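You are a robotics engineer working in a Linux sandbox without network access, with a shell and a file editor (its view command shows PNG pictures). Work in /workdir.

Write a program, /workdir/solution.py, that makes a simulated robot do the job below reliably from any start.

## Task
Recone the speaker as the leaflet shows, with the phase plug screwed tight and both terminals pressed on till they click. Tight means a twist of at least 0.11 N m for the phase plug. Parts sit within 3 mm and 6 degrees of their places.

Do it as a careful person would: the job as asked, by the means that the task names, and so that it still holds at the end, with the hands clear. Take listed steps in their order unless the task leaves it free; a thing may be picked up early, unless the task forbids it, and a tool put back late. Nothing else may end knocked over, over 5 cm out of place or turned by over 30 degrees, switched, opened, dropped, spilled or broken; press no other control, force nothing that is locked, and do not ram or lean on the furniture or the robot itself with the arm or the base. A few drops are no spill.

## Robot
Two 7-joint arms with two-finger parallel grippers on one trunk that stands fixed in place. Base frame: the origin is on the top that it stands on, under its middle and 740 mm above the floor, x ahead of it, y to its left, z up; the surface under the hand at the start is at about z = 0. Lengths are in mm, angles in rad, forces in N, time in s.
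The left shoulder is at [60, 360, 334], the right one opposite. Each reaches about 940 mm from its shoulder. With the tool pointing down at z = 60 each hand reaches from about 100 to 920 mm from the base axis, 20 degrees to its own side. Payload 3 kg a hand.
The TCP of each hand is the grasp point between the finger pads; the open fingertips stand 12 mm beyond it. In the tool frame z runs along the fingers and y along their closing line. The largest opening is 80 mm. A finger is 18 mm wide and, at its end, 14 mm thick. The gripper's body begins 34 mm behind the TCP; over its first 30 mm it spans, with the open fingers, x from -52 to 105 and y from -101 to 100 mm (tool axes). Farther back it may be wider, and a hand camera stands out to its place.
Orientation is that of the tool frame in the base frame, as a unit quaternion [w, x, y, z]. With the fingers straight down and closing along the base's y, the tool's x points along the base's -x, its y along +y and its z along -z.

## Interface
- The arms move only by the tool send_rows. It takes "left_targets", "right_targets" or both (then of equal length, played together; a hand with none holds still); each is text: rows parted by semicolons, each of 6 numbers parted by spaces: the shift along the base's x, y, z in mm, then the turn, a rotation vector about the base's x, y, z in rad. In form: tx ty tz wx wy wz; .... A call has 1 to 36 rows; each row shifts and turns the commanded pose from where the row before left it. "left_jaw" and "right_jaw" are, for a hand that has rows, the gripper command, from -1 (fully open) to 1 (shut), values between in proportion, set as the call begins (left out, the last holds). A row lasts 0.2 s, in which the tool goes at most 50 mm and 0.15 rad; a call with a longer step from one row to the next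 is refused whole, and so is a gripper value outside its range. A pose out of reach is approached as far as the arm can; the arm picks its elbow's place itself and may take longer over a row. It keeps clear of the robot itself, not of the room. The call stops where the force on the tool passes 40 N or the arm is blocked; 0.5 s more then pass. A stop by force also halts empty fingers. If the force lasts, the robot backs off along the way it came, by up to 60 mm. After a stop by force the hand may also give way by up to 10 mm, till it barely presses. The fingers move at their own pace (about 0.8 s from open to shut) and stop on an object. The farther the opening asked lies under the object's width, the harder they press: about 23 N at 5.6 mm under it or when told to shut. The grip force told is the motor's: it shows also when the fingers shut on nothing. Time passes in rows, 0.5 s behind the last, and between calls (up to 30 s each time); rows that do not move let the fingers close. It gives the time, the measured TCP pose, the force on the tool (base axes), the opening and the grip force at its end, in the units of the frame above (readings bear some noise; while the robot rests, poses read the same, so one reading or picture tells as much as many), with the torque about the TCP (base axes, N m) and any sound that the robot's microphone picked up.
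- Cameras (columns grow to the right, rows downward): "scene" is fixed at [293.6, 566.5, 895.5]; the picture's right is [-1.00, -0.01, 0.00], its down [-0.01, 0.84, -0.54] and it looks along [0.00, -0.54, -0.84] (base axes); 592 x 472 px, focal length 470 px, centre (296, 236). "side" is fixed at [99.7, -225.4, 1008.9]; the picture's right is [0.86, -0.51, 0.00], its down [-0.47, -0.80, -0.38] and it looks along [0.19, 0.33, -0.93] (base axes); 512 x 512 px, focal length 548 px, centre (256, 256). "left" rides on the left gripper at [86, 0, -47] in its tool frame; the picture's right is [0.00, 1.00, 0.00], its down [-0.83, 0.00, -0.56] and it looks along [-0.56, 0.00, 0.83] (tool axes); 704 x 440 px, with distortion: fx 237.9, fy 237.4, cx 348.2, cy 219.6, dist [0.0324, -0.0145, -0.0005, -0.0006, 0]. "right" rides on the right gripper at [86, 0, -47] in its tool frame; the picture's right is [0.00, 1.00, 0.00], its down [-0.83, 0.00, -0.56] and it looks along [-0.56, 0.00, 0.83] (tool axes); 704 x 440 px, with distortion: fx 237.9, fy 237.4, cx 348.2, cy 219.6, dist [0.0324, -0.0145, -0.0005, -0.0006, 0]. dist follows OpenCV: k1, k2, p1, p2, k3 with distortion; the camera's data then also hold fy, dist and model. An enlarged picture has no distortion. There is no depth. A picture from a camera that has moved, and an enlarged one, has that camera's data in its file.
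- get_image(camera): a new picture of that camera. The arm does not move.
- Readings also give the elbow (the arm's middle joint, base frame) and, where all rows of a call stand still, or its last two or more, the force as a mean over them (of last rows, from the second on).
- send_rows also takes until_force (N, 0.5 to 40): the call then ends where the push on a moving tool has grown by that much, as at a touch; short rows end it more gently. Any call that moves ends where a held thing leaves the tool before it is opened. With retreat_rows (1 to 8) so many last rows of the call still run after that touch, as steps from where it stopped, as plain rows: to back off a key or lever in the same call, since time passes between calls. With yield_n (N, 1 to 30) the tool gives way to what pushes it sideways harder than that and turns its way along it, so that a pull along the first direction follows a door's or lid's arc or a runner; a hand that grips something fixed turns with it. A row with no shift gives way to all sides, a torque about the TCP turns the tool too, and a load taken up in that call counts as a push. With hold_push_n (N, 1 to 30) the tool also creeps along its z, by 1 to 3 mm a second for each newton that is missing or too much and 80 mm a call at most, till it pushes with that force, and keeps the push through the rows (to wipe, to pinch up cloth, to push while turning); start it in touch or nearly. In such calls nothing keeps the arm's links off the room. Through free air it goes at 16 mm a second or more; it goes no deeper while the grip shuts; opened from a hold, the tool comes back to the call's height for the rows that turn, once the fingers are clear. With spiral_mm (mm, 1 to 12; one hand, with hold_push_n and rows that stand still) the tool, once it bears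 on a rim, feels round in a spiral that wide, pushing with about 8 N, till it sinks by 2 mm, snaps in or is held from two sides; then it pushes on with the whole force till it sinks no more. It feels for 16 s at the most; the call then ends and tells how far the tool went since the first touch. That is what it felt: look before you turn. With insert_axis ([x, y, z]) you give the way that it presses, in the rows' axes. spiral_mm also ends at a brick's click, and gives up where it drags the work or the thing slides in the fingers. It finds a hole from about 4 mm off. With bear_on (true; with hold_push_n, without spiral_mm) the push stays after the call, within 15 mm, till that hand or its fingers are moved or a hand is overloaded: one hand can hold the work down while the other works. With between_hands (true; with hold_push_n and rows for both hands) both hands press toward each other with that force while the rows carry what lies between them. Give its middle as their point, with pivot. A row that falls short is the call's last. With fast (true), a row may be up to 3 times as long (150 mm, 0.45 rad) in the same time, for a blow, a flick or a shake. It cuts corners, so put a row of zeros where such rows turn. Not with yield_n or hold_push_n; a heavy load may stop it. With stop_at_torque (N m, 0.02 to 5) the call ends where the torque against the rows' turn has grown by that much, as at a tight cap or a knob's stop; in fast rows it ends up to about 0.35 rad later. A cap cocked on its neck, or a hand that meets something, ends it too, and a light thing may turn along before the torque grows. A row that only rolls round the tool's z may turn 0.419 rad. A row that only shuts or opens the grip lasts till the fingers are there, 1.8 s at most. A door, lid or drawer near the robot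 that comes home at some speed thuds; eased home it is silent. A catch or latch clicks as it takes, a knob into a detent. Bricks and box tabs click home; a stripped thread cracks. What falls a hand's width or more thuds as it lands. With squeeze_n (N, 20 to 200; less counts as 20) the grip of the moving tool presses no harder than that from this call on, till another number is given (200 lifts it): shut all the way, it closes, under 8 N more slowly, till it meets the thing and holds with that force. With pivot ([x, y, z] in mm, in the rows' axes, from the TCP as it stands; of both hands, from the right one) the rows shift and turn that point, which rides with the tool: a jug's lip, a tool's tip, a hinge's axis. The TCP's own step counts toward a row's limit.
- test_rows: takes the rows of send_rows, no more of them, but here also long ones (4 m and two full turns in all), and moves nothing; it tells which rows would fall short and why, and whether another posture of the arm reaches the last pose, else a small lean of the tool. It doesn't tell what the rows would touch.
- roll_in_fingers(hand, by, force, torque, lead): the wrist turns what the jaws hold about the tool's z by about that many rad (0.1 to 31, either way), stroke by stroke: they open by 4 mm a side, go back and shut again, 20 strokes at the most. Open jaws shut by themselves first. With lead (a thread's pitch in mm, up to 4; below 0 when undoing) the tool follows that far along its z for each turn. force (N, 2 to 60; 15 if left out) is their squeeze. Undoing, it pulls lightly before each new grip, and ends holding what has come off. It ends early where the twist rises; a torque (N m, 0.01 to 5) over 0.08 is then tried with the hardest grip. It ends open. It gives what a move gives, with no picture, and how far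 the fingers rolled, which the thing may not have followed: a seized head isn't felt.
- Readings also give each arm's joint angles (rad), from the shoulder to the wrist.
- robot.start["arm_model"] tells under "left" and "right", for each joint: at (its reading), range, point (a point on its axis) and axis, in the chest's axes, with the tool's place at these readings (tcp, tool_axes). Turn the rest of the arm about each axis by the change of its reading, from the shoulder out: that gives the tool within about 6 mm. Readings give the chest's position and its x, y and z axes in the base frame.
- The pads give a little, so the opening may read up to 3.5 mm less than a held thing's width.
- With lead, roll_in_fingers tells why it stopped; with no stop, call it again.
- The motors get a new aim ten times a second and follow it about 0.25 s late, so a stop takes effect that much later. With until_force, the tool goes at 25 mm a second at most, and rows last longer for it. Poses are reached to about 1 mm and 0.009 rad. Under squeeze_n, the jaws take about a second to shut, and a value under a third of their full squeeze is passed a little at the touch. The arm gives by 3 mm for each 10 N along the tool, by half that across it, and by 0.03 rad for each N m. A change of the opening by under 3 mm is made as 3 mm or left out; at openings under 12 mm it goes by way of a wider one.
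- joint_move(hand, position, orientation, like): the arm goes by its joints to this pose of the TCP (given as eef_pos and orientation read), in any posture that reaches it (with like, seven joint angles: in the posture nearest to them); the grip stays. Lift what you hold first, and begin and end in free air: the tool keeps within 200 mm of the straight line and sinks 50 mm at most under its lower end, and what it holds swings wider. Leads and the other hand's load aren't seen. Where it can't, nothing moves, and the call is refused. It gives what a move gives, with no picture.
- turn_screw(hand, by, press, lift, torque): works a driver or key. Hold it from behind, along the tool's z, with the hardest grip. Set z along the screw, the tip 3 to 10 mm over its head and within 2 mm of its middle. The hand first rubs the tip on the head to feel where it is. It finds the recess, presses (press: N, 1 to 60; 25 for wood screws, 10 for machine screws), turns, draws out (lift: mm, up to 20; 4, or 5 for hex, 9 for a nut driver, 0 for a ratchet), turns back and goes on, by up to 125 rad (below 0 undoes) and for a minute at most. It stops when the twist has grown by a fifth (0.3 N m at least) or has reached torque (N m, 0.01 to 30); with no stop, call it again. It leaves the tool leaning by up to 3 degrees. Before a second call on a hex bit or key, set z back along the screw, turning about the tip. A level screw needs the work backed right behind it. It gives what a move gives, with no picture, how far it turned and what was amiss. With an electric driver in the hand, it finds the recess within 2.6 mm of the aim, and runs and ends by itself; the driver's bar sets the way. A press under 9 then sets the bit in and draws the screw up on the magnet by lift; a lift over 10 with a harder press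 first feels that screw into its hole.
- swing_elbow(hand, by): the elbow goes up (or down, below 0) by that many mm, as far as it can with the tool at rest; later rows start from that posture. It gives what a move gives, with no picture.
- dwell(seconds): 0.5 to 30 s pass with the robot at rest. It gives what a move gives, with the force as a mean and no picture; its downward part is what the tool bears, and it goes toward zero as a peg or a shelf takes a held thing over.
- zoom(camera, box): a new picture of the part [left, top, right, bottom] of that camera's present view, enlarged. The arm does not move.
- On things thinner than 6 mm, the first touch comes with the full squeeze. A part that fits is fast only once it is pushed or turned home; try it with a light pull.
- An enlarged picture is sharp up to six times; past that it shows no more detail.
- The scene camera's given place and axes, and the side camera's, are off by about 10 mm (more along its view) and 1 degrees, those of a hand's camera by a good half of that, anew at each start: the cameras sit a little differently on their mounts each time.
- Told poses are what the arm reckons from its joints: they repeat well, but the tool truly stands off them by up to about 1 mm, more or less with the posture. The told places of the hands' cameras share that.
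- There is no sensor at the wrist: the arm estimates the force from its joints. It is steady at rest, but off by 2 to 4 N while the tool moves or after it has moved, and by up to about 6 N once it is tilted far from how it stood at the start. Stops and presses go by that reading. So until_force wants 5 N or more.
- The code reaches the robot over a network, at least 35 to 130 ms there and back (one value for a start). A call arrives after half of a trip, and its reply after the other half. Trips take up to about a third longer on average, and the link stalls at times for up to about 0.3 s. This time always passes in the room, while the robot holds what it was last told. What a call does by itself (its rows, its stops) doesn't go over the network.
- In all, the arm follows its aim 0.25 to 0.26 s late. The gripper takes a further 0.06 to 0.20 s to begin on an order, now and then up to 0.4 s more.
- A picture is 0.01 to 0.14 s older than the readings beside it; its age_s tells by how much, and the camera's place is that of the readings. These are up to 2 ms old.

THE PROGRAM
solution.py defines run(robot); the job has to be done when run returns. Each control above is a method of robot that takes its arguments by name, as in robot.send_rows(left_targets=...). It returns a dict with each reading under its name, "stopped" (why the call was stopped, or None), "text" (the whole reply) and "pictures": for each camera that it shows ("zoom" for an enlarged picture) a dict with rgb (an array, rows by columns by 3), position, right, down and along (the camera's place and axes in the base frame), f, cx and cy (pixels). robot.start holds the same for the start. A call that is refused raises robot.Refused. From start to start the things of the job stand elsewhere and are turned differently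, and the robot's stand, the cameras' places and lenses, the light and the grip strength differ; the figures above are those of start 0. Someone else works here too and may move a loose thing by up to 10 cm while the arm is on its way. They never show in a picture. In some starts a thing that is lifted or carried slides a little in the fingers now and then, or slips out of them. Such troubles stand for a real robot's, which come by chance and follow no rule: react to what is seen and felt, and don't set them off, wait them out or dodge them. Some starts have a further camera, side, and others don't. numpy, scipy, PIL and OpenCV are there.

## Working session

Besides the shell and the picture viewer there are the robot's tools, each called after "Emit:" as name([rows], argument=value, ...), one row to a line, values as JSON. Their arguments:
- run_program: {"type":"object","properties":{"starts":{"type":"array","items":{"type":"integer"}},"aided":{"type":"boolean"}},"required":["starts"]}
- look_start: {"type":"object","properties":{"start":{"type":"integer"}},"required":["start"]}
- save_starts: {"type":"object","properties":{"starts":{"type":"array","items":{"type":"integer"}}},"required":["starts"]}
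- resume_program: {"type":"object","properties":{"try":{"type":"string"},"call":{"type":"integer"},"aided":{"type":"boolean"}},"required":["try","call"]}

Start 0 reads:
t: 0.0
left_eef_pos: [529.0, 183.5, 299.3]
left_orientation: [0.0, 0.0, 1.0, 0.0]
left_force: [0.0, 0.0, 0.0]
left_wrist_torque: [0.0, 0.0, 0.0]
left_opening: 79.9
left_grasp_force: 0.1
left_joint angles: [0.265, -0.101, 0.093, 2.276, 0.012, 0.967, 0.353]
left_elbow: [106.0, 339.9, 657.0]
right_eef_pos: [590.1, -286.0, 265.8]
right_orientation: [0.0, 0.0, 1.0, 0.0]
right_force: [0.0, 0.0, 0.0]
right_wrist_torque: [0.0, 0.0, 0.0]
right_opening: 79.9
right_grasp_force: 0.1
right_joint angles: [0.08, 0.04, 0.059, 2.201, -0.003, 0.901, 0.141]
right_elbow: [154.0, -347.9, 645.9]
chest position: [-0.0, -0.1, 334.0]
chest axes: [[1.0, 0.0, 0.0], [0.0, 1.0, 0.0], [0.0, 0.0, 1.0]]
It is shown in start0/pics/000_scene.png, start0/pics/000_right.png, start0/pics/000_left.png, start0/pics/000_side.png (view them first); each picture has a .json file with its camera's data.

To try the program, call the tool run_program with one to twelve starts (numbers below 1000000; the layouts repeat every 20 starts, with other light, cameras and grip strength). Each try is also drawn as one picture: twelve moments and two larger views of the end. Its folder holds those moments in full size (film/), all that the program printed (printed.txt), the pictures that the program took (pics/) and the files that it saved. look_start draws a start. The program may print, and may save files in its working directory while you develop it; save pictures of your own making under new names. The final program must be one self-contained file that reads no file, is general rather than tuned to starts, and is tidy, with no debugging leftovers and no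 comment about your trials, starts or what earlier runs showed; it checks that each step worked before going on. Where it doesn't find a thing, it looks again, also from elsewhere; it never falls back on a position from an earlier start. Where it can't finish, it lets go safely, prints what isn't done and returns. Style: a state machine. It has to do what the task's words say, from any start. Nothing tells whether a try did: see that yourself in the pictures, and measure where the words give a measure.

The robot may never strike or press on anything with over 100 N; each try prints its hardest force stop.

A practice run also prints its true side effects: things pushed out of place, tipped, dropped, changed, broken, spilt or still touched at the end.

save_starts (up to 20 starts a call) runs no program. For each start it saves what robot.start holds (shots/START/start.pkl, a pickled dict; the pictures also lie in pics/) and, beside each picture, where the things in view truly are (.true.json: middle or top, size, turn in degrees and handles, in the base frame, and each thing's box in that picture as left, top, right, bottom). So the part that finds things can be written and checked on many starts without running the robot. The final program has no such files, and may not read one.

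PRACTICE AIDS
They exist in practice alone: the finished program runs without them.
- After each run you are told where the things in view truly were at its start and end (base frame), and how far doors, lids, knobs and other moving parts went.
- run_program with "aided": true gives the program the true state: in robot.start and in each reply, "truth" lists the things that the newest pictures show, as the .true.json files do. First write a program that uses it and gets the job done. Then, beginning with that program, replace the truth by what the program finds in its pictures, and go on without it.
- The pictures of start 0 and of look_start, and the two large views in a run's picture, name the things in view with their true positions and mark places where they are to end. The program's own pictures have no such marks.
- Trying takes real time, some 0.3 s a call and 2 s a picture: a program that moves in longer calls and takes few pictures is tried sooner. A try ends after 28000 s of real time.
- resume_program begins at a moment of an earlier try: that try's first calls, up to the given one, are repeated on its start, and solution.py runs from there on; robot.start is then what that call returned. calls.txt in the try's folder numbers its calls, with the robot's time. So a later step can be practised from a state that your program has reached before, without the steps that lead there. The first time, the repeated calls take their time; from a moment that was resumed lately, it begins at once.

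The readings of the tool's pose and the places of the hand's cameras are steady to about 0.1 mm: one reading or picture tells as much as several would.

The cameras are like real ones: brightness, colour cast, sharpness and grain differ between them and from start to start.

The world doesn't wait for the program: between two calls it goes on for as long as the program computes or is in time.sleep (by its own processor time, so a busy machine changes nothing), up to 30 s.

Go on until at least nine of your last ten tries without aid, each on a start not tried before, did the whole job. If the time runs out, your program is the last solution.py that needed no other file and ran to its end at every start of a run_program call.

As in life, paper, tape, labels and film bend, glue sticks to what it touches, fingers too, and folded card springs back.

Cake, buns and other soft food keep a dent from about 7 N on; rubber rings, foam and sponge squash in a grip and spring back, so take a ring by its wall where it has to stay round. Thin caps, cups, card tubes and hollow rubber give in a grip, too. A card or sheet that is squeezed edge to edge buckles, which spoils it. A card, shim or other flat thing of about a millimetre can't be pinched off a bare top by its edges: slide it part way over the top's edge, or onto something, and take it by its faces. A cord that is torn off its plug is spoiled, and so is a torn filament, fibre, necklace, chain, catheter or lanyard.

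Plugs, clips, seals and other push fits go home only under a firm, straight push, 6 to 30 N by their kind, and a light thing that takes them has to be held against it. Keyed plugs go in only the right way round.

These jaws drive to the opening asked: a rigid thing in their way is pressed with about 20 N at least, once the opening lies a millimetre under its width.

```bash
cd /workdir && ls -laR . | head -50 && cat start0/pics/*.json; nproc; free -g; python3 -c "import cv2, scipy, numpy, sys; print(cv2.__version__, scipy.__version__, numpy.__version__, sys.version)"
```

```text
.:
total 16
drwxr-xr-x  4 agent agent 4096 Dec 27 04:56 .
drwxr-xr-x 22 root  root  4096 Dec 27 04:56 ..
drwxr-xr-x  2 agent agent 4096 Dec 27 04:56 pics
drwxr-xr-x  3 agent agent 4096 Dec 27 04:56 start0

./pics:
total 8
drwxr-xr-x 2 agent agent 4096 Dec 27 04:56 .
drwxr-xr-x 4 agent agent 4096 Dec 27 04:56 ..

./start0:
total 12
drwxr-xr-x 3 agent agent 4096 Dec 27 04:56 .
drwxr-xr-x 4 agent agent 4096 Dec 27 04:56 ..
drwxr-xr-x 2 agent agent 4096 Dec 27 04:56 pics

./start0/pics:
total 1684
drwxr-xr-x 2 agent agent   4096 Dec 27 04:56 .
drwxr-xr-x 3 agent agent   4096 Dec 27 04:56 ..
-rw-r--r-- 1 agent agent    273 Jan  1  1970 000_left.json
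-rw-r--r-- 1 agent agent 426514 Jan  1  1970 000_left.png
-rw-r--r-- 1 agent agent    270 Jan  1  1970 000_right.json
-rw-r--r-- 1 agent agent 428093 Jan  1  1970 000_right.png
-rw-r--r-- 1 agent agent    192 Jan  1  1970 000_scene.json
-rw-r--r-- 1 agent agent 428271 Jan  1  1970 000_scene.png
-rw-r--r-- 1 agent agent    194 Jan  1  1970 000_side.json
-rw-r--r-- 1 agent agent 409086 Jan  1  1970 000_side.png
{"position": [443.2, 183.1, 346.4], "right": [0.0002, 1.0, -0.0009], "down": [0.8271, 0.0003, 0.5621], "along": [0.5621, -0.0008, -0.8271], "f": 237.9, "cx": 348.2, "cy": 219.6, "fy": 237.4, "dist": [0.0324, -0.0145, -0.0005, -0.0006, 0], "model": "radial", "age_s": 0.017}{"position": [503.7, -285.2, 313.3], "right": [0.0003, 1.0, -0.001], "down": [0.827, 0.0003, 0.5623], "along": [0.5623, -0.001, -0.827], "f": 237.9, "cx": 348.2, "cy": 219.6, "fy": 237.4, "dist": [0.0324, -0.0145, -0.0005, -0.0006, 0], "model": "radial", "age_s": 0.032}{"position": [293.6, 566.5, 895.5], "right": [-1.0, -0.0072, 0.0], "down": [-0.0061, 0.8417, -0.5399], "along": [0.0039, -0.5399, -0.8417], "f": 469.8, "cx": 296.0, "cy": 236.0, "age_s": 0.08}{"position": [99.7, -225.4, 1008.9], "right": [0.8615, -0.5078, 0.0], "down": [-0.47, -0.7974, -0.3785], "along": [0.1922, 0.3261, -0.9256], "f": 547.8, "cx": 256.0, "cy": 256.0, "age_s": 0.098}2
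               total        used        free      shared  buff/cache   available
Mem:               3           0           3           0           0           3
Swap:              0           0           0
4.12.0 1.16.1 2.3.5 3.13.15 (main, Aug  5 2026, 12:25:43) [GCC 15.3.0]
```

View /workdir/start0/pics/000_scene.png

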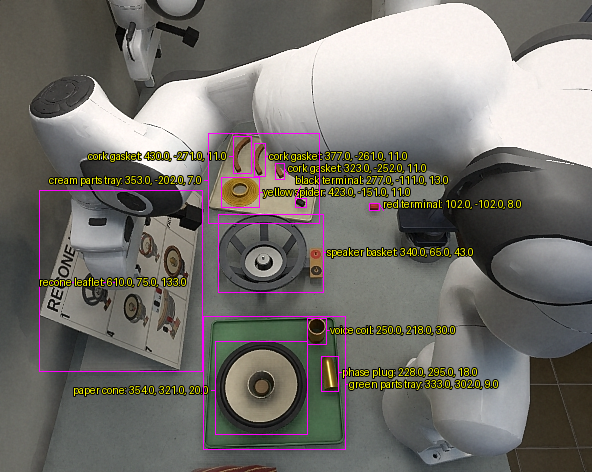

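View /workdir/start0/pics/000_right.png

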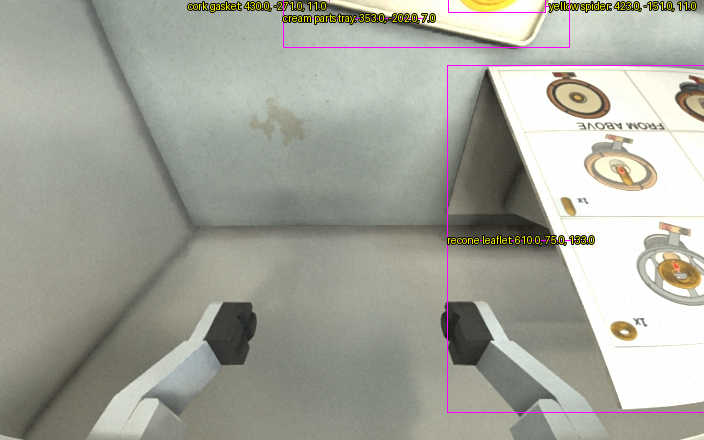

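View /workdir/start0/pics/000_left.png

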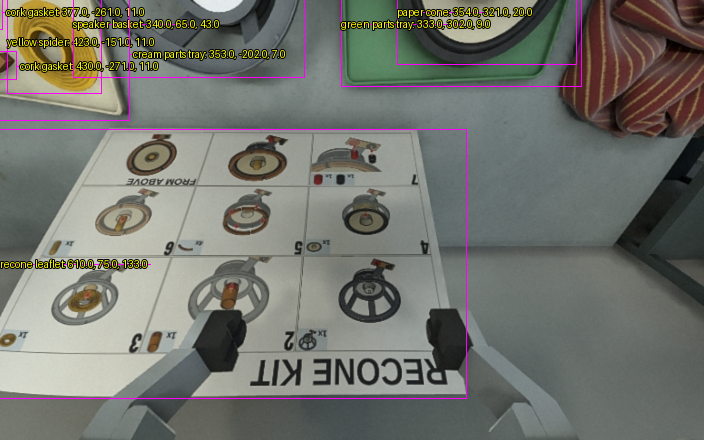

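View /workdir/start0/pics/000_side.png

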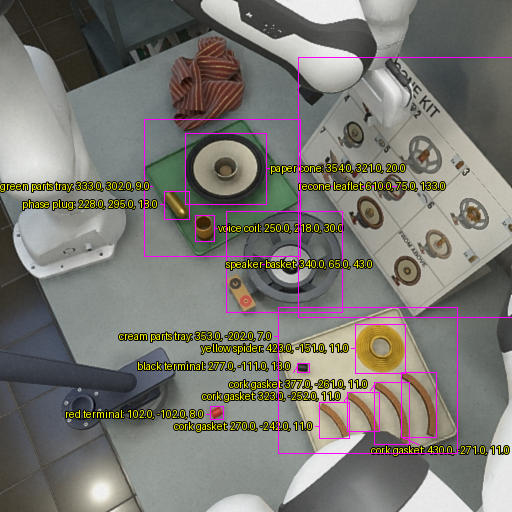

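Emit:
save_starts(starts=[0,1,2,3,4,5,6,7,8,9,10,11,12,13,14,15,16,17,18,19])

```text
shots/0: start.pkl, pics/000_scene.true.json, pics/000_right.true.json, pics/000_left.true.json, pics/000_side.true.json
shots/1: start.pkl, pics/000_scene.true.json, pics/000_right.true.json, pics/000_left.true.json, pics/000_side.true.json
shots/2: start.pkl, pics/000_scene.true.json, pics/000_right.true.json, pics/000_left.true.json, pics/000_side.true.json
shots/3: start.pkl, pics/000_scene.true.json, pics/000_right.true.json, pics/000_left.true.json, pics/000_side.true.json
shots/4: start.pkl, pics/000_scene.true.json, pics/000_right.true.json, pics/000_left.true.json, pics/000_side.true.json
shots/5: start.pkl, pics/000_scene.true.json, pics/000_right.true.json, pics/000_left.true.json, pics/000_side.true.json
shots/6: start.pkl, pics/000_scene.true.json, pics/000_right.true.json, pics/000_left.true.json, pics/000_side.true.json
shots/7: start.pkl, pics/000_scene.true.json, pics/000_right.true.json, pics/000_left.true.json, pics/000_side.true.json
shots/8: start.pkl, pics/000_scene.true.json, pics/000_right.true.json, pics/000_left.true.json, pics/000_side.true.json
shots/9: start.pkl, pics/000_scene.true.json, pics/000_right.true.json, pics/000_left.true.json, pics/000_side.true.json
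shots/10: start.pkl, pics/000_scene.true.json, pics/000_right.true.json, pics/000_left.true.json, pics/000_side.true.json
shots/11: start.pkl, pics/000_scene.true.json, pics/000_right.true.json, pics/000_left.true.json, pics/000_side.true.json
shots/12: start.pkl, pics/000_scene.true.json, pics/000_right.true.json, pics/000_left.true.json, pics/000_side.true.json
shots/13: start.pkl, pics/000_scene.true.json, pics/000_right.true.json, pics/000_left.true.json, pics/000_side.true.json
shots/14: start.pkl, pics/000_scene.true.json, pics/000_right.true.json, pics/000_left.true.json, pics/000_side.true.json
shots/15: start.pkl, pics/000_scene.true.json, pics/000_right.true.json, pics/000_left.true.json, pics/000_side.true.json
shots/16: start.pkl, pics/000_scene.true.json, pics/000_right.true.json, pics/000_left.true.json, pics/000_side.true.json
shots/17: start.pkl, pics/000_scene.true.json, pics/000_right.true.json, pics/000_left.true.json, pics/000_side.true.json
shots/18: start.pkl, pics/000_scene.true.json, pics/000_right.true.json, pics/000_left.true.json, pics/000_side.true.json
shots/19: start.pkl, pics/000_scene.true.json, pics/000_right.true.json, pics/000_left.true.json, pics/000_side.true.json
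```

```bash
cd /workdir && ls shots/0 shots/0/pics && cat shots/0/pics/000_side.true.json && python3 -c "
import pickle
s=pickle.load(open('shots/0/start.pkl','rb'))
for k,v in s.items():
    if k=='pictures':
        for c,p in v.items(): print(c,{a:(b.shape if a=='rgb' else b) for a,b in p.items()})
    else: print(k,':',v)
"
```

```text
shots/0:
pics
start.pkl

shots/0/pics:
000_left.json
000_left.png
000_left.true.json
000_right.json
000_right.png
000_right.true.json
000_scene.json
000_scene.png
000_scene.true.json
000_side.json
000_side.png
000_side.true.json
{"time_s": 0.0, "things": [{"name": "voice coil", "centre": [250.0, 218.0, 30.0], "size": [33.0, 33.0, 50.0], "yaw": -88.0, "tilt": 0, "foot_top_z": [5.0, 55.0], "box": [195, 215, 214, 241]}, {"name": "yellow spider", "centre": [423.0, -151.0, 11.0], "size": [92.0, 92.0, 12.0], "yaw": -100.0, "tilt": 0, "foot_top_z": [5.0, 17.0], "box": [355, 324, 405, 373]}, {"name": "paper cone", "centre": [354.0, 321.0, 20.0], "size": [169.0, 169.0, 29.0], "yaw": -88.0, "tilt": 0, "foot_top_z": [5.0, 34.0], "box": [185, 133, 266, 204]}, {"name": "cork gasket", "centre": [430.0, -271.0, 11.0], "size": [119.0, 31.0, 12.0], "yaw": -100.0, "tilt": 0, "foot_top_z": [5.0, 17.0], "box": [401, 372, 436, 437]}, {"name": "cork gasket", "centre": [377.0, -261.0, 11.0], "size": [119.0, 31.0, 12.0], "yaw": -100.0, "tilt": 0, "foot_top_z": [5.0, 17.0], "box": [374, 382, 409, 444]}, {"name": "cork gasket", "centre": [323.0, -252.0, 11.0], "size": [119.0, 31.0, 12.0], "yaw": -100.0, "tilt": 0, "foot_top_z": [5.0, 17.0], "box": [347, 392, 379, 431]}, {"name": "cork gasket", "centre": [270.0, -242.0, 11.0], "size": [119.0, 31.0, 12.0], "yaw": -100.0, "tilt": 0, "foot_top_z": [5.0, 17.0], "box": [319, 402, 349, 438]}, {"name": "phase plug",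 "centre": [228.0, 295.0, 18.0], "size": [26.0, 26.0, 63.0], "yaw": -82.0, "tilt": 90, "foot_top_z": [5.0, 31.0], "box": [164, 191, 189, 219]}, {"name": "red terminal", "centre": [102.0, -102.0, 8.0], "size": [16.0, 15.0, 20.0], "yaw": -92.0, "tilt": 90, "foot_top_z": [0.0, 15.0], "box": [210, 406, 223, 419]}, {"name": "black terminal", "centre": [277.0, -111.0, 13.0], "size": [16.0, 15.0, 20.0], "yaw": 54.0, "tilt": 90, "foot_top_z": [5.0, 20.0], "box": [297, 363, 309, 372]}, {"name": "recone leaflet", "centre": [610.0, 75.0, 133.0], "size": [420.0, 193.0, 265.0], "yaw": -90.0, "tilt": 0, "foot_top_z": [0.0, 265.0], "box": [298, 57, 512, 317]}, {"name": "speaker basket", "centre": [340.0, 65.0, 43.0], "size": [182.0, 215.0, 86.0], "yaw": -90.0, "tilt": 0, "foot_top_z": [0.0, 86.0], "box": [226, 211, 342, 312]}, {"name": "cream parts tray", "centre": [353.0, -202.0, 7.0], "size": [250.0, 250.0, 13.0], "yaw": -100.0, "tilt": 0, "foot_top_z": [0.0, 13.0], "box": [278, 307, 457, 453]}, {"name": "green parts tray", "centre": [333.0, 302.0, 9.0], "size": [240.0, 250.0, 17.0], "yaw": -88.0, "tilt": 0, "foot_top_z": [0.0, 17.0], "box": [144, 119, 300, 256]}]}stopped : None
text : t: 0.0
left_eef_pos: [529.0, 183.5, 299.3]
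left_orientation: [0.0, 0.0, 1.0, 0.0]
left_force: [0.0, 0.0, 0.0]
left_wrist_torque: [0.0, 0.0, 0.0]
left_opening: 79.9
left_grasp_force: 0.1
left_joint angles: [0.265, -0.101, 0.093, 2.276, 0.012, 0.967, 0.353]
left_elbow: [106.0, 339.9, 657.0]
right_eef_pos: [590.1, -286.0, 265.8]
right_orientation: [0.0, 0.0, 1.0, 0.0]
right_force: [0.0, 0.0, 0.0]
right_wrist_torque: [0.0, 0.0, 0.0]
right_opening: 79.9
right_grasp_force: 0.1
right_joint angles: [0.08, 0.04, 0.059, 2.201, -0.003, 0.901, 0.141]
right_elbow: [154.0, -347.9, 645.9]
chest position: [-0.0, -0.1, 334.0]
chest axes: [[1.0, 0.0, 0.0], [0.0, 1.0, 0.0], [0.0, 0.0, 1.0]]
t : 0.0
left_eef_pos : [529.0, 183.5, 299.3]
left_orientation : [0.0, 0.0, 1.0, 0.0]
left_force : [0.0, 0.0, 0.0]
left_wrist_torque : [0.0, 0.0, 0.0]
left_opening : 79.9
left_grasp_force : 0.1
left_joint angles : [0.265, -0.101, 0.093, 2.276, 0.012, 0.967, 0.353]
left_elbow : [106.0, 339.9, 657.0]
right_eef_pos : [590.1, -286.0, 265.8]
right_orientation : [0.0, 0.0, 1.0, 0.0]
right_force : [0.0, 0.0, 0.0]
right_wrist_torque : [0.0, 0.0, 0.0]
right_opening : 79.9
right_grasp_force : 0.1
right_joint angles : [0.08, 0.04, 0.059, 2.201, -0.003, 0.901, 0.141]
right_elbow : [154.0, -347.9, 645.9]
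chest position : [-0.0, -0.1, 334.0]
chest axes : [[1.0, 0.0, 0.0], [0.0, 1.0, 0.0], [0.0, 0.0, 1.0]]
scene {'position': array([293.6, 566.5, 895.5]), 'right': array([-1.    , -0.0072,  0.    ]), 'down': array([-0.0061,  0.8417, -0.5399]), 'along': array([ 0.0039, -0.5399, -0.8417]), 'f': 469.8, 'cx': 296.0, 'cy': 236.0, 'age_s': 0.08, 'rgb': (472, 592, 3)}
right {'position': array([ 503.7, -285.2,  313.3]), 'right': array([ 3.e-04,  1.e+00, -1.e-03]), 'down': array([8.270e-01, 3.000e-04, 5.623e-01]), 'along': array([ 0.5623, -0.001 , -0.827 ]), 'f': 237.9, 'cx': 348.2, 'cy': 219.6, 'fy': 237.4, 'dist': array([ 0.0324, -0.0145, -0.0005, -0.0006,  0.    ]), 'model': 'radial', 'age_s': 0.032, 'rgb': (440, 704, 3)}
left {'position': array([443.2, 183.1, 346.4]), 'right': array([ 2.e-04,  1.e+00, -9.e-04]), 'down': array([8.271e-01, 3.000e-04, 5.621e-01]), 'along': array([ 5.621e-01, -8.000e-04, -8.271e-01]), 'f': 237.9, 'cx': 348.2, 'cy': 219.6, 'fy': 237.4, 'dist': array([ 0.0324, -0.0145, -0.0005, -0.0006,  0.    ]), 'model': 'radial', 'age_s': 0.017, 'rgb': (440, 704, 3)}
side {'position': array([  99.7, -225.4, 1008.9]), 'right': array([ 0.8615, -0.5078,  0.    ]), 'down': array([-0.47  , -0.7974, -0.3785]), 'along': array([ 0.1922,  0.3261, -0.9256]), 'f': 547.8, 'cx': 256.0, 'cy': 256.0, 'age_s': 0.098, 'rgb': (512, 512, 3)}
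arm_model : {'left': {'at': [0.26512, -0.10105, 0.0932, 2.27591, 0.01134, 0.96639, 0.35186], 'range': [[-2.86234, 2.86234], [-1.72788, 1.72788], [-2.86234, 2.86234], [0.10472, 3.03687], [-2.86234, 2.86234], [-0.57596, 3.12414], [-3.64774, 2.07694]], 'point': [[60.0, 360.0, 0.0], [60.0, 360.0, 0.0], [29.2, 368.4, 314.4], [106.1, 339.5, 322.7], [446.4, 213.7, 172.3], [446.4, 213.7, 172.3], [529.0, 183.4, 65.3]], 'axis': [[0.0, 0.0, -1.0], [0.2621, 0.965, 0.0], [0.0974, -0.0264, -0.9949], [0.3504, 0.9366, 0.0094], [-0.7725, 0.2833, 0.5683], [0.3443, 0.9389, 0.0], [0.0001, 0.0, 1.0]], 'slides': [False, False, False, False, False, False, False], 'tcp': [529.0, 183.4, -34.7], 'tool_axes': [[-1.0, -0.0003, 0.0001], [-0.0003, 1.0, 0.0], [-0.0001, 0.0, -1.0]]}, 'right': {'at': [0.08011, 0.03997, 0.05917, 2.20051, -0.00297, 0.90111, 0.14067], 'range': [[-2.86234, 2.86234], [-1.72788, 1.72788], [-2.86234, 2.86234], [0.10472, 3.03687], [-2.86234, 2.86234], [-0.57596, 3.12414], [-3.64774, 2.07694]], 'point': [[60.0, -360.0, 0.0], [60.0, -360.0, 0.0], [72.6, -359.0, 315.8], [154.2, -347.5, 312.5], [503.1, -298.2, 138.8], [503.1, -298.2, 138.8], [590.2, -285.9, 31.8]], 'axis': [[0.0, 0.0, 1.0], [-0.08, 0.9968, 0.0], [0.0399, 0.0032, 0.9992], [-0.1388, 0.9903, 0.0024], [0.7763, 0.1103, -0.6207], [-0.1406, 0.9901, 0.0], [0.0001, 0.0001, -1.0]], 'slides': [False, False, False, False, False, False, False], 'tcp': [590.2, -285.9, -68.2], 'tool_axes': [[-1.0, -0.0004, -0.0001], [-0.0004, 1.0, 0.0001], [0.0001, 0.0001, -1.0]]}}
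```

```bash
cd /workdir && cat > /tmp/list.py <<'E'
import pickle, json, glob
for i in range(20):
    s=pickle.load(open(f'shots/{i}/start.pkl','rb'))
    T={}
    for f in sorted(glob.glob(f'shots/{i}/pics/*.true.json')):
        for t in json.load(open(f))['things']:
            T[(t['name'],tuple(t['centre']))]=t
    print('=====',i,list(s['pictures']),s['left_eef_pos'],s['right_eef_pos'], s['pictures']['scene']['position'], s['pictures']['side']['position'] if 'side' in s['pictures'] else None)
    for k in sorted(T):
        t=T[k]
        print('  ',t['name'],t['centre'],t['size'],t['yaw'],t['tilt'],t['foot_top_z'], {a:b for a,b in t.items() if a not in ('name','centre','size','yaw','tilt','foot_top_z','box')} or '')
E
python3 /tmp/list.py
```

```text
===== 0 ['scene', 'right', 'left', 'side'] [529.0, 183.5, 299.3] [590.1, -286.0, 265.8] [293.6 566.5 895.5] [  99.7 -225.4 1008.9]
   black terminal [277.0, -111.0, 13.0] [16.0, 15.0, 20.0] 54.0 90 [5.0, 20.0] 
   cork gasket [270.0, -242.0, 11.0] [119.0, 31.0, 12.0] -100.0 0 [5.0, 17.0] 
   cork gasket [323.0, -252.0, 11.0] [119.0, 31.0, 12.0] -100.0 0 [5.0, 17.0] 
   cork gasket [377.0, -261.0, 11.0] [119.0, 31.0, 12.0] -100.0 0 [5.0, 17.0] 
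   cork gasket [430.0, -271.0, 11.0] [119.0, 31.0, 12.0] -100.0 0 [5.0, 17.0] 
   cream parts tray [353.0, -202.0, 7.0] [250.0, 250.0, 13.0] -100.0 0 [0.0, 13.0] 
   green parts tray [333.0, 302.0, 9.0] [240.0, 250.0, 17.0] -88.0 0 [0.0, 17.0] 
   paper cone [354.0, 321.0, 20.0] [169.0, 169.0, 29.0] -88.0 0 [5.0, 34.0] 
   phase plug [228.0, 295.0, 18.0] [26.0, 26.0, 63.0] -82.0 90 [5.0, 31.0] 
   recone leaflet [610.0, 75.0, 133.0] [420.0, 193.0, 265.0] -90.0 0 [0.0, 265.0] 
   red terminal [102.0, -102.0, 8.0] [16.0, 15.0, 20.0] -92.0 90 [0.0, 15.0] 
   speaker basket [340.0, 65.0, 43.0] [182.0, 215.0, 86.0] -90.0 0 [0.0, 86.0] 
   voice coil [250.0, 218.0, 30.0] [33.0, 33.0, 50.0] -88.0 0 [5.0, 55.0] 
   yellow spider [423.0, -151.0, 11.0] [92.0, 92.0, 12.0] -100.0 0 [5.0, 17.0] 
===== 1 ['scene', 'right', 'left', 'side'] [621.9, 274.3, 275.5] [470.6, -232.4, 367.5] [330.  631.7 827.7] [  84.5   35.4 1017.3]
   black terminal [169.0, -210.0, 8.0] [16.0, 15.0, 20.0] 104.0 90 [0.0, 15.0] 
   cork gasket [280.0, -240.0, 11.0] [119.0, 31.0, 12.0] -90.0 0 [5.0, 17.0] 
   cork gasket [334.0, -240.0, 11.0] [119.0, 31.0, 12.0] -90.0 0 [5.0, 17.0] 
   cork gasket [388.0, -240.0, 11.0] [119.0, 31.0, 12.0] -90.0 0 [5.0, 17.0] 
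   cork gasket [442.0, -240.0, 11.0] [119.0, 31.0, 12.0] -90.0 0 [5.0, 17.0] 
   cream parts tray [354.0, -186.0, 7.0] [250.0, 250.0, 13.0] -90.0 0 [0.0, 13.0] 
   green parts tray [345.0, 310.0, 9.0] [240.0, 250.0, 17.0] -90.0 0 [0.0, 17.0] 
   paper cone [367.0, 328.0, 20.0] [169.0, 169.0, 29.0] -90.0 0 [5.0, 34.0] 
   phase plug [246.0, 360.0, 18.0] [26.0, 26.0, 63.0] 75.0 90 [5.0, 31.0] 
   recone leaflet [607.0, 15.0, 133.0] [420.0, 193.0, 265.0] -92.0 0 [0.0, 265.0] Traceback (most recent call last):
  File "/tmp/list.py", line 11, in <module>
    print('  ',t['name'],t['centre'],t['size'],t['yaw'],t['tilt'],t['foot_top_z'], {a:b for a,b in t.items() if a not in ('name','centre','size','yaw','tilt','foot_top_z','box')} or '')
                                     ~^^^^^^^^
KeyError: 'size'
```

```bash
cd /workdir && cat > /tmp/list.py <<'E'
import pickle, json, glob
for i in range(20):
    s=pickle.load(open(f'shots/{i}/start.pkl','rb'))
    T={}
    for f in sorted(glob.glob(f'shots/{i}/pics/*.true.json')):
        for t in json.load(open(f))['things']:
            k=(t['name'],tuple(t.get('centre',t.get('top',[0]))))
            if k not in T or 'size' in t: T[k]=t
    print('=====',i,len(s['pictures']),s['left_eef_pos'],s['right_eef_pos'], s['pictures']['scene']['position'], s['pictures']['side']['position'] if 'side' in s['pictures'] else None)
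    for k in sorted(T):
        t=T[k]
        print('  ',t['name'][:10],*[int(x) for x in k[1]],'|',t.get('yaw'),t.get('tilt'), {a:b for a,b in t.items() if a not in ('name','centre','size','yaw','tilt','foot_top_z','box')} or '', end=';')
    print()
E
python3 /tmp/list.py
```

```text
===== 0 4 [529.0, 183.5, 299.3] [590.1, -286.0, 265.8] [293.6 566.5 895.5] [  99.7 -225.4 1008.9]
   black term 277 -111 13 | 54.0 90 ;   cork gaske 270 -242 11 | -100.0 0 ;   cork gaske 323 -252 11 | -100.0 0 ;   cork gaske 377 -261 11 | -100.0 0 ;   cork gaske 430 -271 11 | -100.0 0 ;   cream part 353 -202 7 | -100.0 0 ;   green part 333 302 9 | -88.0 0 ;   paper cone 354 321 20 | -88.0 0 ;   phase plug 228 295 18 | -82.0 90 ;   recone lea 610 75 133 | -90.0 0 ;   red termin 102 -102 8 | -92.0 90 ;   speaker ba 340 65 43 | -90.0 0 ;   voice coil 250 218 30 | -88.0 0 ;   yellow spi 423 -151 11 | -100.0 0 ;
===== 1 4 [621.9, 274.3, 275.5] [470.6, -232.4, 367.5] [330.  631.7 827.7] [  84.5   35.4 1017.3]
   black term 169 -210 8 | 104.0 90 ;   cork gaske 280 -240 11 | -90.0 0 ;   cork gaske 334 -240 11 | -90.0 0 ;   cork gaske 388 -240 11 | -90.0 0 ;   cork gaske 442 -240 11 | -90.0 0 ;   cream part 354 -186 7 | -90.0 0 ;   green part 345 310 9 | -90.0 0 ;   paper cone 367 328 20 | -90.0 0 ;   phase plug 246 360 18 | 75.0 90 ;   recone lea 607 15 133 | -92.0 0 ;   red grille 436 557 21 | None None {'corners': [[325.0, 457.0, 15.0], [468.0, 460.0, 5.0], [525.0, 643.0, 1.0], [378.0, 623.0, 11.0]], 'top_z': 67.0, 'own_corners': [[453.0, 646.0, 1.0], [517.0, 549.0, 1.0], [337.0, 503.0, 1.0], [368.0, 551.0, 37.0]], 'lies_open': 0.23};   red termin 241 -145 13 | 179.0 90 ;   speaker ba 340 65 43 | -90.0 0 ;   voice coil 260 228 30 | -90.0 0 ;   yellow spi 414 -124 11 | -90.0 0 ;
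===== 2 4 [610.5, 305.1, 362.2] [505.2, -241.5, 261.4] [ 29.4 763.9 595.2] [  25.8   57.6 1002. ]
   black term 202 -141 8 | -25.0 90 ;   cork gaske 291 -232 11 | -88.0 0 ;   cork gaske 345 -230 11 | -88.0 0 ;   cork gaske 399 -229 11 | -88.0 0 ;   cork gaske 453 -227 11 | -88.0 0 ;   cream part 363 -176 7 | -88.0 0 ;   green part 345 310 9 | -90.0 0 ;   paper cone 367 328 20 | -90.0 0 ;   phase plug 253 298 36 | -90.0 0 ;   recone lea 605 79 133 | -90.0 0 ;   red termin 281 -70 13 | -13.0 90 ;   speaker ba 340 65 43 | -90.0 0 ;   voice coil 260 228 30 | -90.0 0 ;   yellow spi 422 -112 11 | -88.0 0 ;
===== 3 4 [590.2, 249.8, 292.3] [546.2, -255.9, 281.5] [188.1 764.  617.7] [-18.  -83.3 969.6]
   black term 261 -155 13 | -113.0 90 ;   cork gaske 271 -244 11 | -90.0 0 ;   cork gaske 325 -244 11 | -90.0 0 ;   cork gaske 379 -244 11 | -90.0 0 ;   cork gaske 433 -244 11 | -90.0 0 ;   cream part 345 -190 7 | -90.0 0 ;   green part 344 304 9 | -90.0 0 ;   paper cone 380 262 20 | 4.0 0 ;   phase plug 252 347 18 | 66.0 90 ;   recone lea 611 77 133 | -89.0 0 ;   red grille 436 557 21 | None None {'corners': [[325.0, 458.0, 15.0], [468.0, 460.0, 5.0], [524.0, 643.0, 1.0], [377.0, 624.0, 11.0]], 'top_z': 67.0, 'own_corners': [[453.0, 646.0, 1.0], [517.0, 550.0, 1.0], [337.0, 503.0, 1.0], [367.0, 551.0, 37.0]], 'lies_open': 0.23};   red termin 184 -174 8 | -106.0 90 ;   speaker ba 340 65 43 | -90.0 0 ;   voice coil 259 222 30 | -90.0 0 ;   yellow spi 405 -128 11 | -90.0 0 ;
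===== 4 4 [515.2, 297.8, 284.9] [502.1, -176.6, 265.6] [177.7 816.  617.7] [  35.9 -164.8 1006. ]
   black term 113 -144 8 | 13.0 90 ;   cork gaske 273 -234 11 | 89.0 0 ;   cork gaske 326 -236 11 | -91.0 0 ;   cork gaske 380 -236 11 | -91.0 0 ;   cork gaske 434 -237 11 | -91.0 0 ;   cream part 347 -182 7 | -91.0 0 ;   green part 345 310 9 | -90.0 0 ;   paper cone 367 328 20 | -90.0 0 ;   phase plug 259 370 18 | -49.0 90 ;   recone lea 601 53 133 | -87.0 0 ;   red grille 436 557 21 | None None {'corners': [[325.0, 457.0, 15.0], [468.0, 460.0, 5.0], [525.0, 643.0, 1.0], [378.0, 623.0, 11.0]], 'top_z': 67.0, 'own_corners': [[453.0, 646.0, 1.0], [517.0, 549.0, 1.0], [337.0, 503.0, 1.0], [368.0, 551.0, 37.0]], 'lies_open': 0.23};   red termin 125 -106 8 | 109.0 90 ;   speaker ba 340 65 43 | -90.0 0 ;   voice coil 260 228 30 | -90.0 0 ;   yellow spi 407 -120 11 | -91.0 0 ;
===== 5 4 [521.1, 204.5, 278.2] [580.5, -286.3, 310.8] [ 42.3 660.8 794.7] [  96.  -246.9 1010.6]
   black term 175 -133 8 | 67.0 90 ;   cork gaske 285 -246 11 | -91.0 0 ;   cork gaske 339 -247 11 | -91.0 0 ;   cork gaske 393 -248 11 | -91.0 0 ;   cork gaske 447 -249 11 | -91.0 0 ;   cream part 360 -194 7 | -91.0 0 ;   green part 345 310 9 | -90.0 0 ;   paper cone 367 328 20 | -90.0 0 ;   phase plug 266 335 18 | 29.0 90 ;   recone lea 610 75 133 | -90.0 0 ;   red grille 436 557 21 | None None {'corners': [[325.0, 457.0, 15.0], [468.0, 460.0, 5.0], [525.0, 643.0, 1.0], [378.0, 623.0, 11.0]], 'top_z': 67.0, 'own_corners': [[453.0, 646.0, 1.0], [517.0, 549.0, 1.0], [337.0, 503.0, 1.0], [368.0, 551.0, 37.0]], 'lies_open': 0.23};   red termin 252 -163 13 | 75.0 90 ;   speaker ba 340 65 43 | -90.0 0 ;   voice coil 260 228 30 | -90.0 0 ;   yellow spi 421 -133 11 | -91.0 0 ;
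===== 6 4 [587.2, 316.3, 278.5] [517.1, -253.9, 325.0] [455.  617.1 820.6] [  70.9   64.  1015.2]
   black term 134 -210 8 | -123.0 90 ;   cork gaske 275 -231 11 | -88.0 0 ;   cork gaske 329 -229 11 | -88.0 0 ;   cork gaske 383 -227 11 | -88.0 0 ;   cork gaske 437 -225 11 | -88.0 0 ;   cream part 347 -174 7 | -88.0 0 ;   green part 345 310 9 | -90.0 0 ;   paper cone 367 328 20 | -90.0 0 ;   phase plug 253 298 36 | -90.0 0 ;   recone lea 602 43 133 | -88.0 0 ;   red grille 436 557 21 | None None {'corners': [[325.0, 457.0, 15.0], [468.0, 460.0, 5.0], [525.0, 643.0, 1.0], [378.0, 623.0, 11.0]], 'top_z': 67.0, 'own_corners': [[453.0, 646.0, 1.0], [517.0, 549.0, 1.0], [337.0, 503.0, 1.0], [368.0, 551.0, 37.0]], 'lies_open': 0.23};   red termin 157 -116 8 | -16.0 90 ;   speaker ba 340 65 43 | -90.0 0 ;   voice coil 260 228 30 | -90.0 0 ;   yellow spi 405 -110 11 | -88.0 0 ;
===== 7 4 [544.4, 177.2, 310.5] [541.1, -211.7, 318.3] [255.7 646.4 840.5] [  86.6 -168.8 1020.2]
   black term 170 -210 8 | -131.0 90 ;   cork gaske 287 -233 11 | -94.0 0 ;   cork gaske 341 -236 11 | -94.0 0 ;   cork gaske 395 -240 11 | -94.0 0 ;   cork gaske 449 -244 11 | -94.0 0 ;   cream part 365 -184 7 | -94.0 0 ;   green part 345 310 9 | -90.0 0 ;   paper cone 367 328 20 | -90.0 0 ;   phase plug 253 298 36 | -90.0 0 ;   recone lea 610 75 133 | -90.0 0 ;   red termin 132 -152 8 | 78.0 90 ;   speaker ba 340 65 43 | -90.0 0 ;   voice coil 260 228 30 | -90.0 0 ;   yellow spi 429 -126 11 | -94.0 0 ;
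===== 8 4 [573.9, 170.5, 272.5] [590.7, -330.6, 300.1] [196.  820.6 667.3] [  83.9   25.9 1085.6]
   black term 267 -135 13 | 26.0 90 ;   cork gaske 271 -235 11 | -97.0 0 ;   cork gaske 325 -242 11 | -97.0 0 ;   cork gaske 378 -248 11 | -97.0 0 ;   cork gaske 432 -255 11 | -97.0 0 ;   cream part 351 -190 7 | -97.0 0 ;   green part 345 310 9 | -90.0 0 ;   paper cone 367 328 20 | -90.0 0 ;   phase plug 239 337 18 | -96.0 90 ;   recone lea 610 75 133 | -90.0 0 ;   red termin 159 -181 8 | -75.0 90 ;   speaker ba 340 65 43 | -90.0 0 ;   voice coil 260 228 30 | -90.0 0 ;   yellow spi 418 -136 11 | -97.0 0 ;
===== 9 4 [522.3, 286.5, 366.7] [589.6, -195.7, 315.7] [187.6 631.3 829.1] [  29.3  -49.3 1011.8]
   black term 247 -97 13 | -144.0 90 ;   cork gaske 252 -256 11 | 105.0 0 ;   cork gaske 334 -245 11 | -90.0 0 ;   cork gaske 388 -245 11 | -90.0 0 ;   cork gaske 442 -246 11 | -90.0 0 ;   cream part 355 -191 7 | -90.0 0 ;   green part 350 314 9 | -87.0 0 ;   paper cone 371 333 20 | -87.0 0 ;   phase plug 259 297 36 | -87.0 0 ;   recone lea 600 32 133 | -90.0 0 ;   red grille 436 557 21 | None None {'corners': [[325.0, 457.0, 15.0], [468.0, 460.0, 5.0], [525.0, 643.0, 1.0], [378.0, 623.0, 11.0]], 'top_z': 67.0, 'own_corners': [[453.0, 646.0, 1.0], [517.0, 549.0, 1.0], [337.0, 503.0, 1.0], [368.0, 551.0, 37.0]], 'lies_open': 0.23};   red termin 115 -112 8 | 99.0 90 ;   speaker ba 340 65 43 | -90.0 0 ;   voice coil 269 228 30 | -87.0 0 ;   yellow spi 415 -130 11 | -90.0 0 ;
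===== 10 4 [522.8, 204.7, 279.4] [567.8, -231.5, 312.8] [318.4 729.3 732.9] [  92.3  -36.7 1030.2]
   black term 199 -105 8 | 144.0 90 ;   cork gaske 271 -244 11 | -90.0 0 ;   cork gaske 325 -244 11 | -90.0 0 ;   cork gaske 379 -244 11 | -90.0 0 ;   cork gaske 433 -244 11 | -90.0 0 ;   cream part 345 -190 7 | -90.0 0 ;   green part 345 310 9 | -90.0 0 ;   paper cone 367 328 20 | -90.0 0 ;   phase plug 253 298 36 | -90.0 0 ;   recone lea 599 73 133 | -89.0 0 ;   red grille 436 557 21 | None None {'corners': [[325.0, 458.0, 15.0], [468.0, 460.0, 5.0], [524.0, 643.0, 1.0], [377.0, 624.0, 11.0]], 'top_z': 67.0, 'own_corners': [[453.0, 646.0, 1.0], [517.0, 550.0, 1.0], [337.0, 503.0, 1.0], [367.0, 551.0, 37.0]], 'lies_open': 0.23};   red termin 148 -116 8 | -63.0 90 ;   speaker ba 340 65 43 | -90.0 0 ;   voice coil 260 228 30 | -90.0 0 ;   yellow spi 405 -128 11 | -90.0 0 ;
===== 11 4 [534.1, 261.2, 293.0] [635.7, -236.3, 339.6] [125.4 696.3 807.3] [   3.5  -57.7 1040.8]
   black term 149 -138 8 | 175.0 90 ;   cork gaske 228 -227 11 | -95.0 0 ;   cork gaske 282 -231 11 | -95.0 0 ;   cork gaske 336 -236 11 | -95.0 0 ;   cork gaske 390 -241 11 | -95.0 0 ;   green part 295 310 9 | -90.0 0 ;   paper cone 317 328 20 | -90.0 0 ;   phase plug 203 298 36 | -90.0 0 ;   recone lea 560 75 133 | -90.0 0 ;   red grille 386 557 21 | None None {'corners': [[275.0, 457.0, 15.0], [418.0, 460.0, 5.0], [475.0, 643.0, 1.0], [328.0, 623.0, 11.0]], 'top_z': 67.0, 'own_corners': [[403.0, 646.0, 1.0], [467.0, 549.0, 1.0], [287.0, 503.0, 1.0], [318.0, 551.0, 37.0]], 'lies_open': 0.23};   red termin 122 -103 8 | -26.0 90 ;   speaker ba 290 65 43 | -90.0 0 ;   voice coil 210 228 30 | -90.0 0 ;   yellow spi 372 -123 11 | -95.0 0 ;
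===== 12 4 [591.6, 256.7, 327.4] [596.8, -285.0, 282.0] [161.8 802.2 617.5] [  47.   -98.8 1026.2]
   black term 171 -153 8 | 73.0 90 ;   cork gaske 271 -244 11 | -90.0 0 ;   cork gaske 325 -244 11 | -90.0 0 ;   cork gaske 379 -244 11 | -90.0 0 ;   cork gaske 433 -244 11 | -90.0 0 ;   cream part 345 -190 7 | -90.0 0 ;   green part 345 310 9 | -90.0 0 ;   paper cone 395 284 20 | -166.0 1 ;   phase plug 245 319 18 | 70.0 90 ;   recone lea 610 75 133 | -90.0 0 ;   red termin 119 -90 8 | 82.0 90 ;   speaker ba 340 65 43 | -90.0 0 ;   voice coil 260 228 30 | -90.0 0 ;   yellow spi 405 -128 11 | -90.0 0 ;
===== 13 4 [554.1, 83.1, 280.5] [411.4, -379.4, 356.3] [611.6 583.4 641. ] [  98.9  -79.3 1019.6]
   black term 174 -278 8 | -79.0 90 ;   cork gaske 271 -344 11 | -90.0 0 ;   cork gaske 325 -344 11 | -90.0 0 ;   cork gaske 379 -344 11 | -90.0 0 ;   cork gaske 446 -249 11 | 85.0 0 ;   cream part 345 -290 7 | -90.0 0 ;   green part 335 198 9 | -90.0 0 ;   paper cone 357 216 20 | -90.0 0 ;   phase plug 259 220 18 | 3.0 90 ;   recone lea 609 14 133 | -90.0 0 ;   red termin 211 -207 8 | -179.0 90 ;   speaker ba 341 -35 43 | -90.0 0 ;   voice coil 250 117 30 | -90.0 0 ;   yellow spi 294 -218 11 | 0.0 0 ;
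===== 14 4 [590.0, 192.2, 300.9] [550.8, -286.9, 273.8] [-93.6  12.3 877.7] [ 262.9 -106.9 1046.6]
   black term 252 -124 13 | -96.0 90 ;   cork gaske 251 -224 11 | 110.0 0 ;   cork gaske 327 -236 11 | -98.0 0 ;   cork gaske 380 -243 11 | -98.0 0 ;   cork gaske 434 -251 11 | -98.0 0 ;   cream part 354 -185 7 | -98.0 0 ;   green part 345 303 9 | -89.0 0 ;   paper cone 367 322 20 | -89.0 0 ;   phase plug 253 261 18 | -50.0 90 ;   recone lea 610 75 133 | -90.0 0 ;   red termin 162 -113 8 | 80.0 90 ;   speaker ba 340 65 43 | -90.0 0 ;   voice coil 262 219 30 | -89.0 0 ;   yellow spi 422 -132 11 | -98.0 0 ;
===== 15 4 [614.1, 113.5, 306.5] [514.5, -294.4, 309.9] [453.1 636.2 771.5] [  49.5  -78.4 1017.2]
   black term 41 -138 8 | 51.0 90 ;   cork gaske 227 -275 11 | -94.0 0 ;   cork gaske 281 -279 11 | -94.0 0 ;   cork gaske 335 -282 11 | -94.0 0 ;   cork gaske 389 -286 11 | -94.0 0 ;   cream part 305 -226 7 | -94.0 0 ;   paper cone 321 282 20 | -84.0 0 ;   phase plug 204 266 18 | 67.0 90 ;   recone lea 561 26 133 | -91.0 0 ;   red termin 140 -152 8 | 106.0 90 ;   speaker ba 290 15 43 | -90.0 0 ;   voice coil 224 172 30 | -84.0 0 ;   yellow spi 369 -169 11 | -94.0 0 ;
===== 16 4 [616.6, 222.5, 366.6] [578.4, -294.8, 303.8] [300.6 725.2 745.1] [-145.7  -60.5 1347.2]
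   black term 126 -115 8 | 72.0 90 ;   cork gaske 217 -228 11 | -94.0 0 ;   cork gaske 271 -232 11 | -94.0 0 ;   cork gaske 325 -235 11 | -94.0 0 ;   cork gaske 379 -239 11 | -94.0 0 ;   cream part 294 -179 7 | -94.0 0 ;   paper cone 345 277 20 | 1.0 0 ;   phase plug 197 296 36 | -87.0 0 ;   recone lea 553 58 133 | -93.0 0 ;   red termin 202 -95 13 | 168.0 90 ;   voice coil 208 227 30 | -87.0 0 ;   yellow spi 358 -121 11 | -94.0 0 ;
===== 17 4 [613.7, 297.8, 266.3] [655.8, -189.8, 287.2] [119.  697.  722.1] [ 11.3  88.3 984.1]
   black term 196 -167 8 | 41.0 90 ;   cork gaske 286 -231 11 | -89.0 0 ;   cork gaske 340 -230 11 | -89.0 0 ;   cork gaske 394 -229 11 | -89.0 0 ;   cork gaske 448 -229 11 | -89.0 0 ;   cream part 359 -176 7 | -89.0 0 ;   green part 345 310 9 | -90.0 0 ;   paper cone 367 328 20 | -90.0 0 ;   phase plug 253 298 36 | -90.0 0 ;   recone lea 599 67 133 | -90.0 0 ;   red grille 436 557 21 | None None {'corners': [[325.0, 457.0, 15.0], [468.0, 460.0, 5.0], [525.0, 643.0, 1.0], [378.0, 623.0, 11.0]], 'top_z': 67.0, 'own_corners': [[453.0, 646.0, 1.0], [517.0, 549.0, 1.0], [337.0, 503.0, 1.0], [368.0, 551.0, 37.0]], 'lies_open': 0.23};   red termin 170 -112 8 | -144.0 90 ;   speaker ba 340 65 43 | -90.0 0 ;   voice coil 260 228 30 | -90.0 0 ;   yellow spi 418 -113 11 | -89.0 0 ;
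===== 18 4 [543.2, 279.1, 340.2] [580.0, -239.7, 280.2] [-95.4   9.6 876. ] [ 235.1  -58.5 1047.7]
   black term 157 -187 8 | 158.0 90 ;   cork gaske 272 -227 11 | -95.0 0 ;   cork gaske 326 -232 11 | -95.0 0 ;   cork gaske 380 -237 11 | -95.0 0 ;   cork gaske 433 -242 11 | -95.0 0 ;   cream part 351 -180 7 | -95.0 0 ;   green part 339 300 9 | -93.0 0 ;   paper cone 362 317 20 | -93.0 0 ;   phase plug 246 293 36 | -93.0 0 ;   recone lea 605 85 133 | -89.0 0 ;   red grille 436 557 21 | None None {'corners': [[325.0, 457.0, 15.0], [468.0, 460.0, 5.0], [525.0, 643.0, 1.0], [378.0, 623.0, 11.0]], 'top_z': 67.0, 'own_corners': [[453.0, 646.0, 1.0], [517.0, 549.0, 1.0], [337.0, 503.0, 1.0], [368.0, 551.0, 37.0]], 'lies_open': 0.23};   red termin 127 -92 8 | -156.0 90 ;   speaker ba 340 65 43 | -90.0 0 ;   voice coil 249 223 30 | -93.0 0 ;   yellow spi 416 -124 11 | -95.0 0 ;
===== 19 4 [676.8, 28.0, 308.4] [446.7, -371.4, 347.0] [  92.2  -61.6 1039.2] [ 438.   303.2 1375.2]
   black term 108 -190 8 | 133.0 90 ;   cork gaske 258 -325 11 | -91.0 0 ;   cork gaske 312 -326 11 | -91.0 0 ;   cork gaske 366 -326 11 | -91.0 0 ;   cork gaske 420 -327 11 | -91.0 0 ;   cream part 333 -272 7 | -91.0 0 ;   paper cone 358 231 20 | -86.0 0 ;   phase plug 246 193 36 | -86.0 0 ;   recone lea 596 54 133 | -90.0 0 ;   red termin 260 -207 13 | -36.0 90 ;   speaker ba 340 -35 43 | -90.0 0 ;   voice coil 258 123 30 | -86.0 0 ;   yellow spi 394 -211 11 | -91.0 0 ;
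```

```bash
cd /workdir && mkdir -p v && cat > /tmp/m.py <<'E'
import pickle, cv2, numpy as np
for g in range(4):
    ims=[]
    for i in range(g*5,g*5+5):
        s=pickle.load(open(f'shots/{i}/start.pkl','rb'))
        row=[]
        for c in ('scene','side'):
            a=s['pictures'][c]['rgb']
            print(i,c,a.shape,s['pictures'][c]['f'])
            a=cv2.resize(a,(int(a.shape[1]*400/a.shape[0]),400))
            p=np.zeros((400,400,3),np.uint8) if False else a
            row.append(cv2.resize(p,(400,400)) if False else p)
        w=max(r.shape[1] for r in row)
        col=np.vstack([np.pad(r,((0,0),(0,w-r.shape[1]),(0,0))) for r in row])
        ims.append(col)
    cv2.imwrite(f'v/m{g}.png',np.hstack(ims)[:,:,::-1])
E
python3 /tmp/m.py
```

```text
0 scene (472, 592, 3) 469.8
0 side (512, 512, 3) 547.8
1 scene (472, 592, 3) 636.2
1 side (512, 512, 3) 535.7
2 scene (472, 592, 3) 572.8
2 side (512, 512, 3) 521.2
3 scene (472, 592, 3) 520.8
3 side (512, 512, 3) 528.4
4 scene (472, 592, 3) 546.5
4 side (512, 512, 3) 548.3
5 scene (472, 592, 3) 648.1
5 side (512, 512, 3) 561.1
6 scene (472, 592, 3) 530.0
6 side (512, 512, 3) 503.2
7 scene (472, 592, 3) 597.7
7 side (512, 512, 3) 541.3
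8 scene (472, 592, 3) 549.5
8 side (512, 512, 3) 588.4
9 scene (472, 592, 3) 569.6
9 side (512, 512, 3) 556.9
10 scene (472, 592, 3) 497.9
10 side (512, 512, 3) 509.6
11 scene (472, 592, 3) 605.6
11 side (512, 512, 3) 568.0
12 scene (472, 592, 3) 572.9
12 side (512, 512, 3) 532.1
13 scene (472, 592, 3) 598.8
13 side (512, 512, 3) 541.3
14 scene (472, 592, 3) 275.6
14 side (512, 512, 3) 544.2
15 scene (472, 592, 3) 525.8
15 side (512, 512, 3) 546.4
16 scene (472, 592, 3) 522.0
16 side (512, 512, 3) 703.4
17 scene (472, 592, 3) 503.6
17 side (512, 512, 3) 474.7
18 scene (472, 592, 3) 291.7
18 side (512, 512, 3) 556.6
19 scene (472, 592, 3) 646.8
19 side (512, 512, 3) 703.4
```

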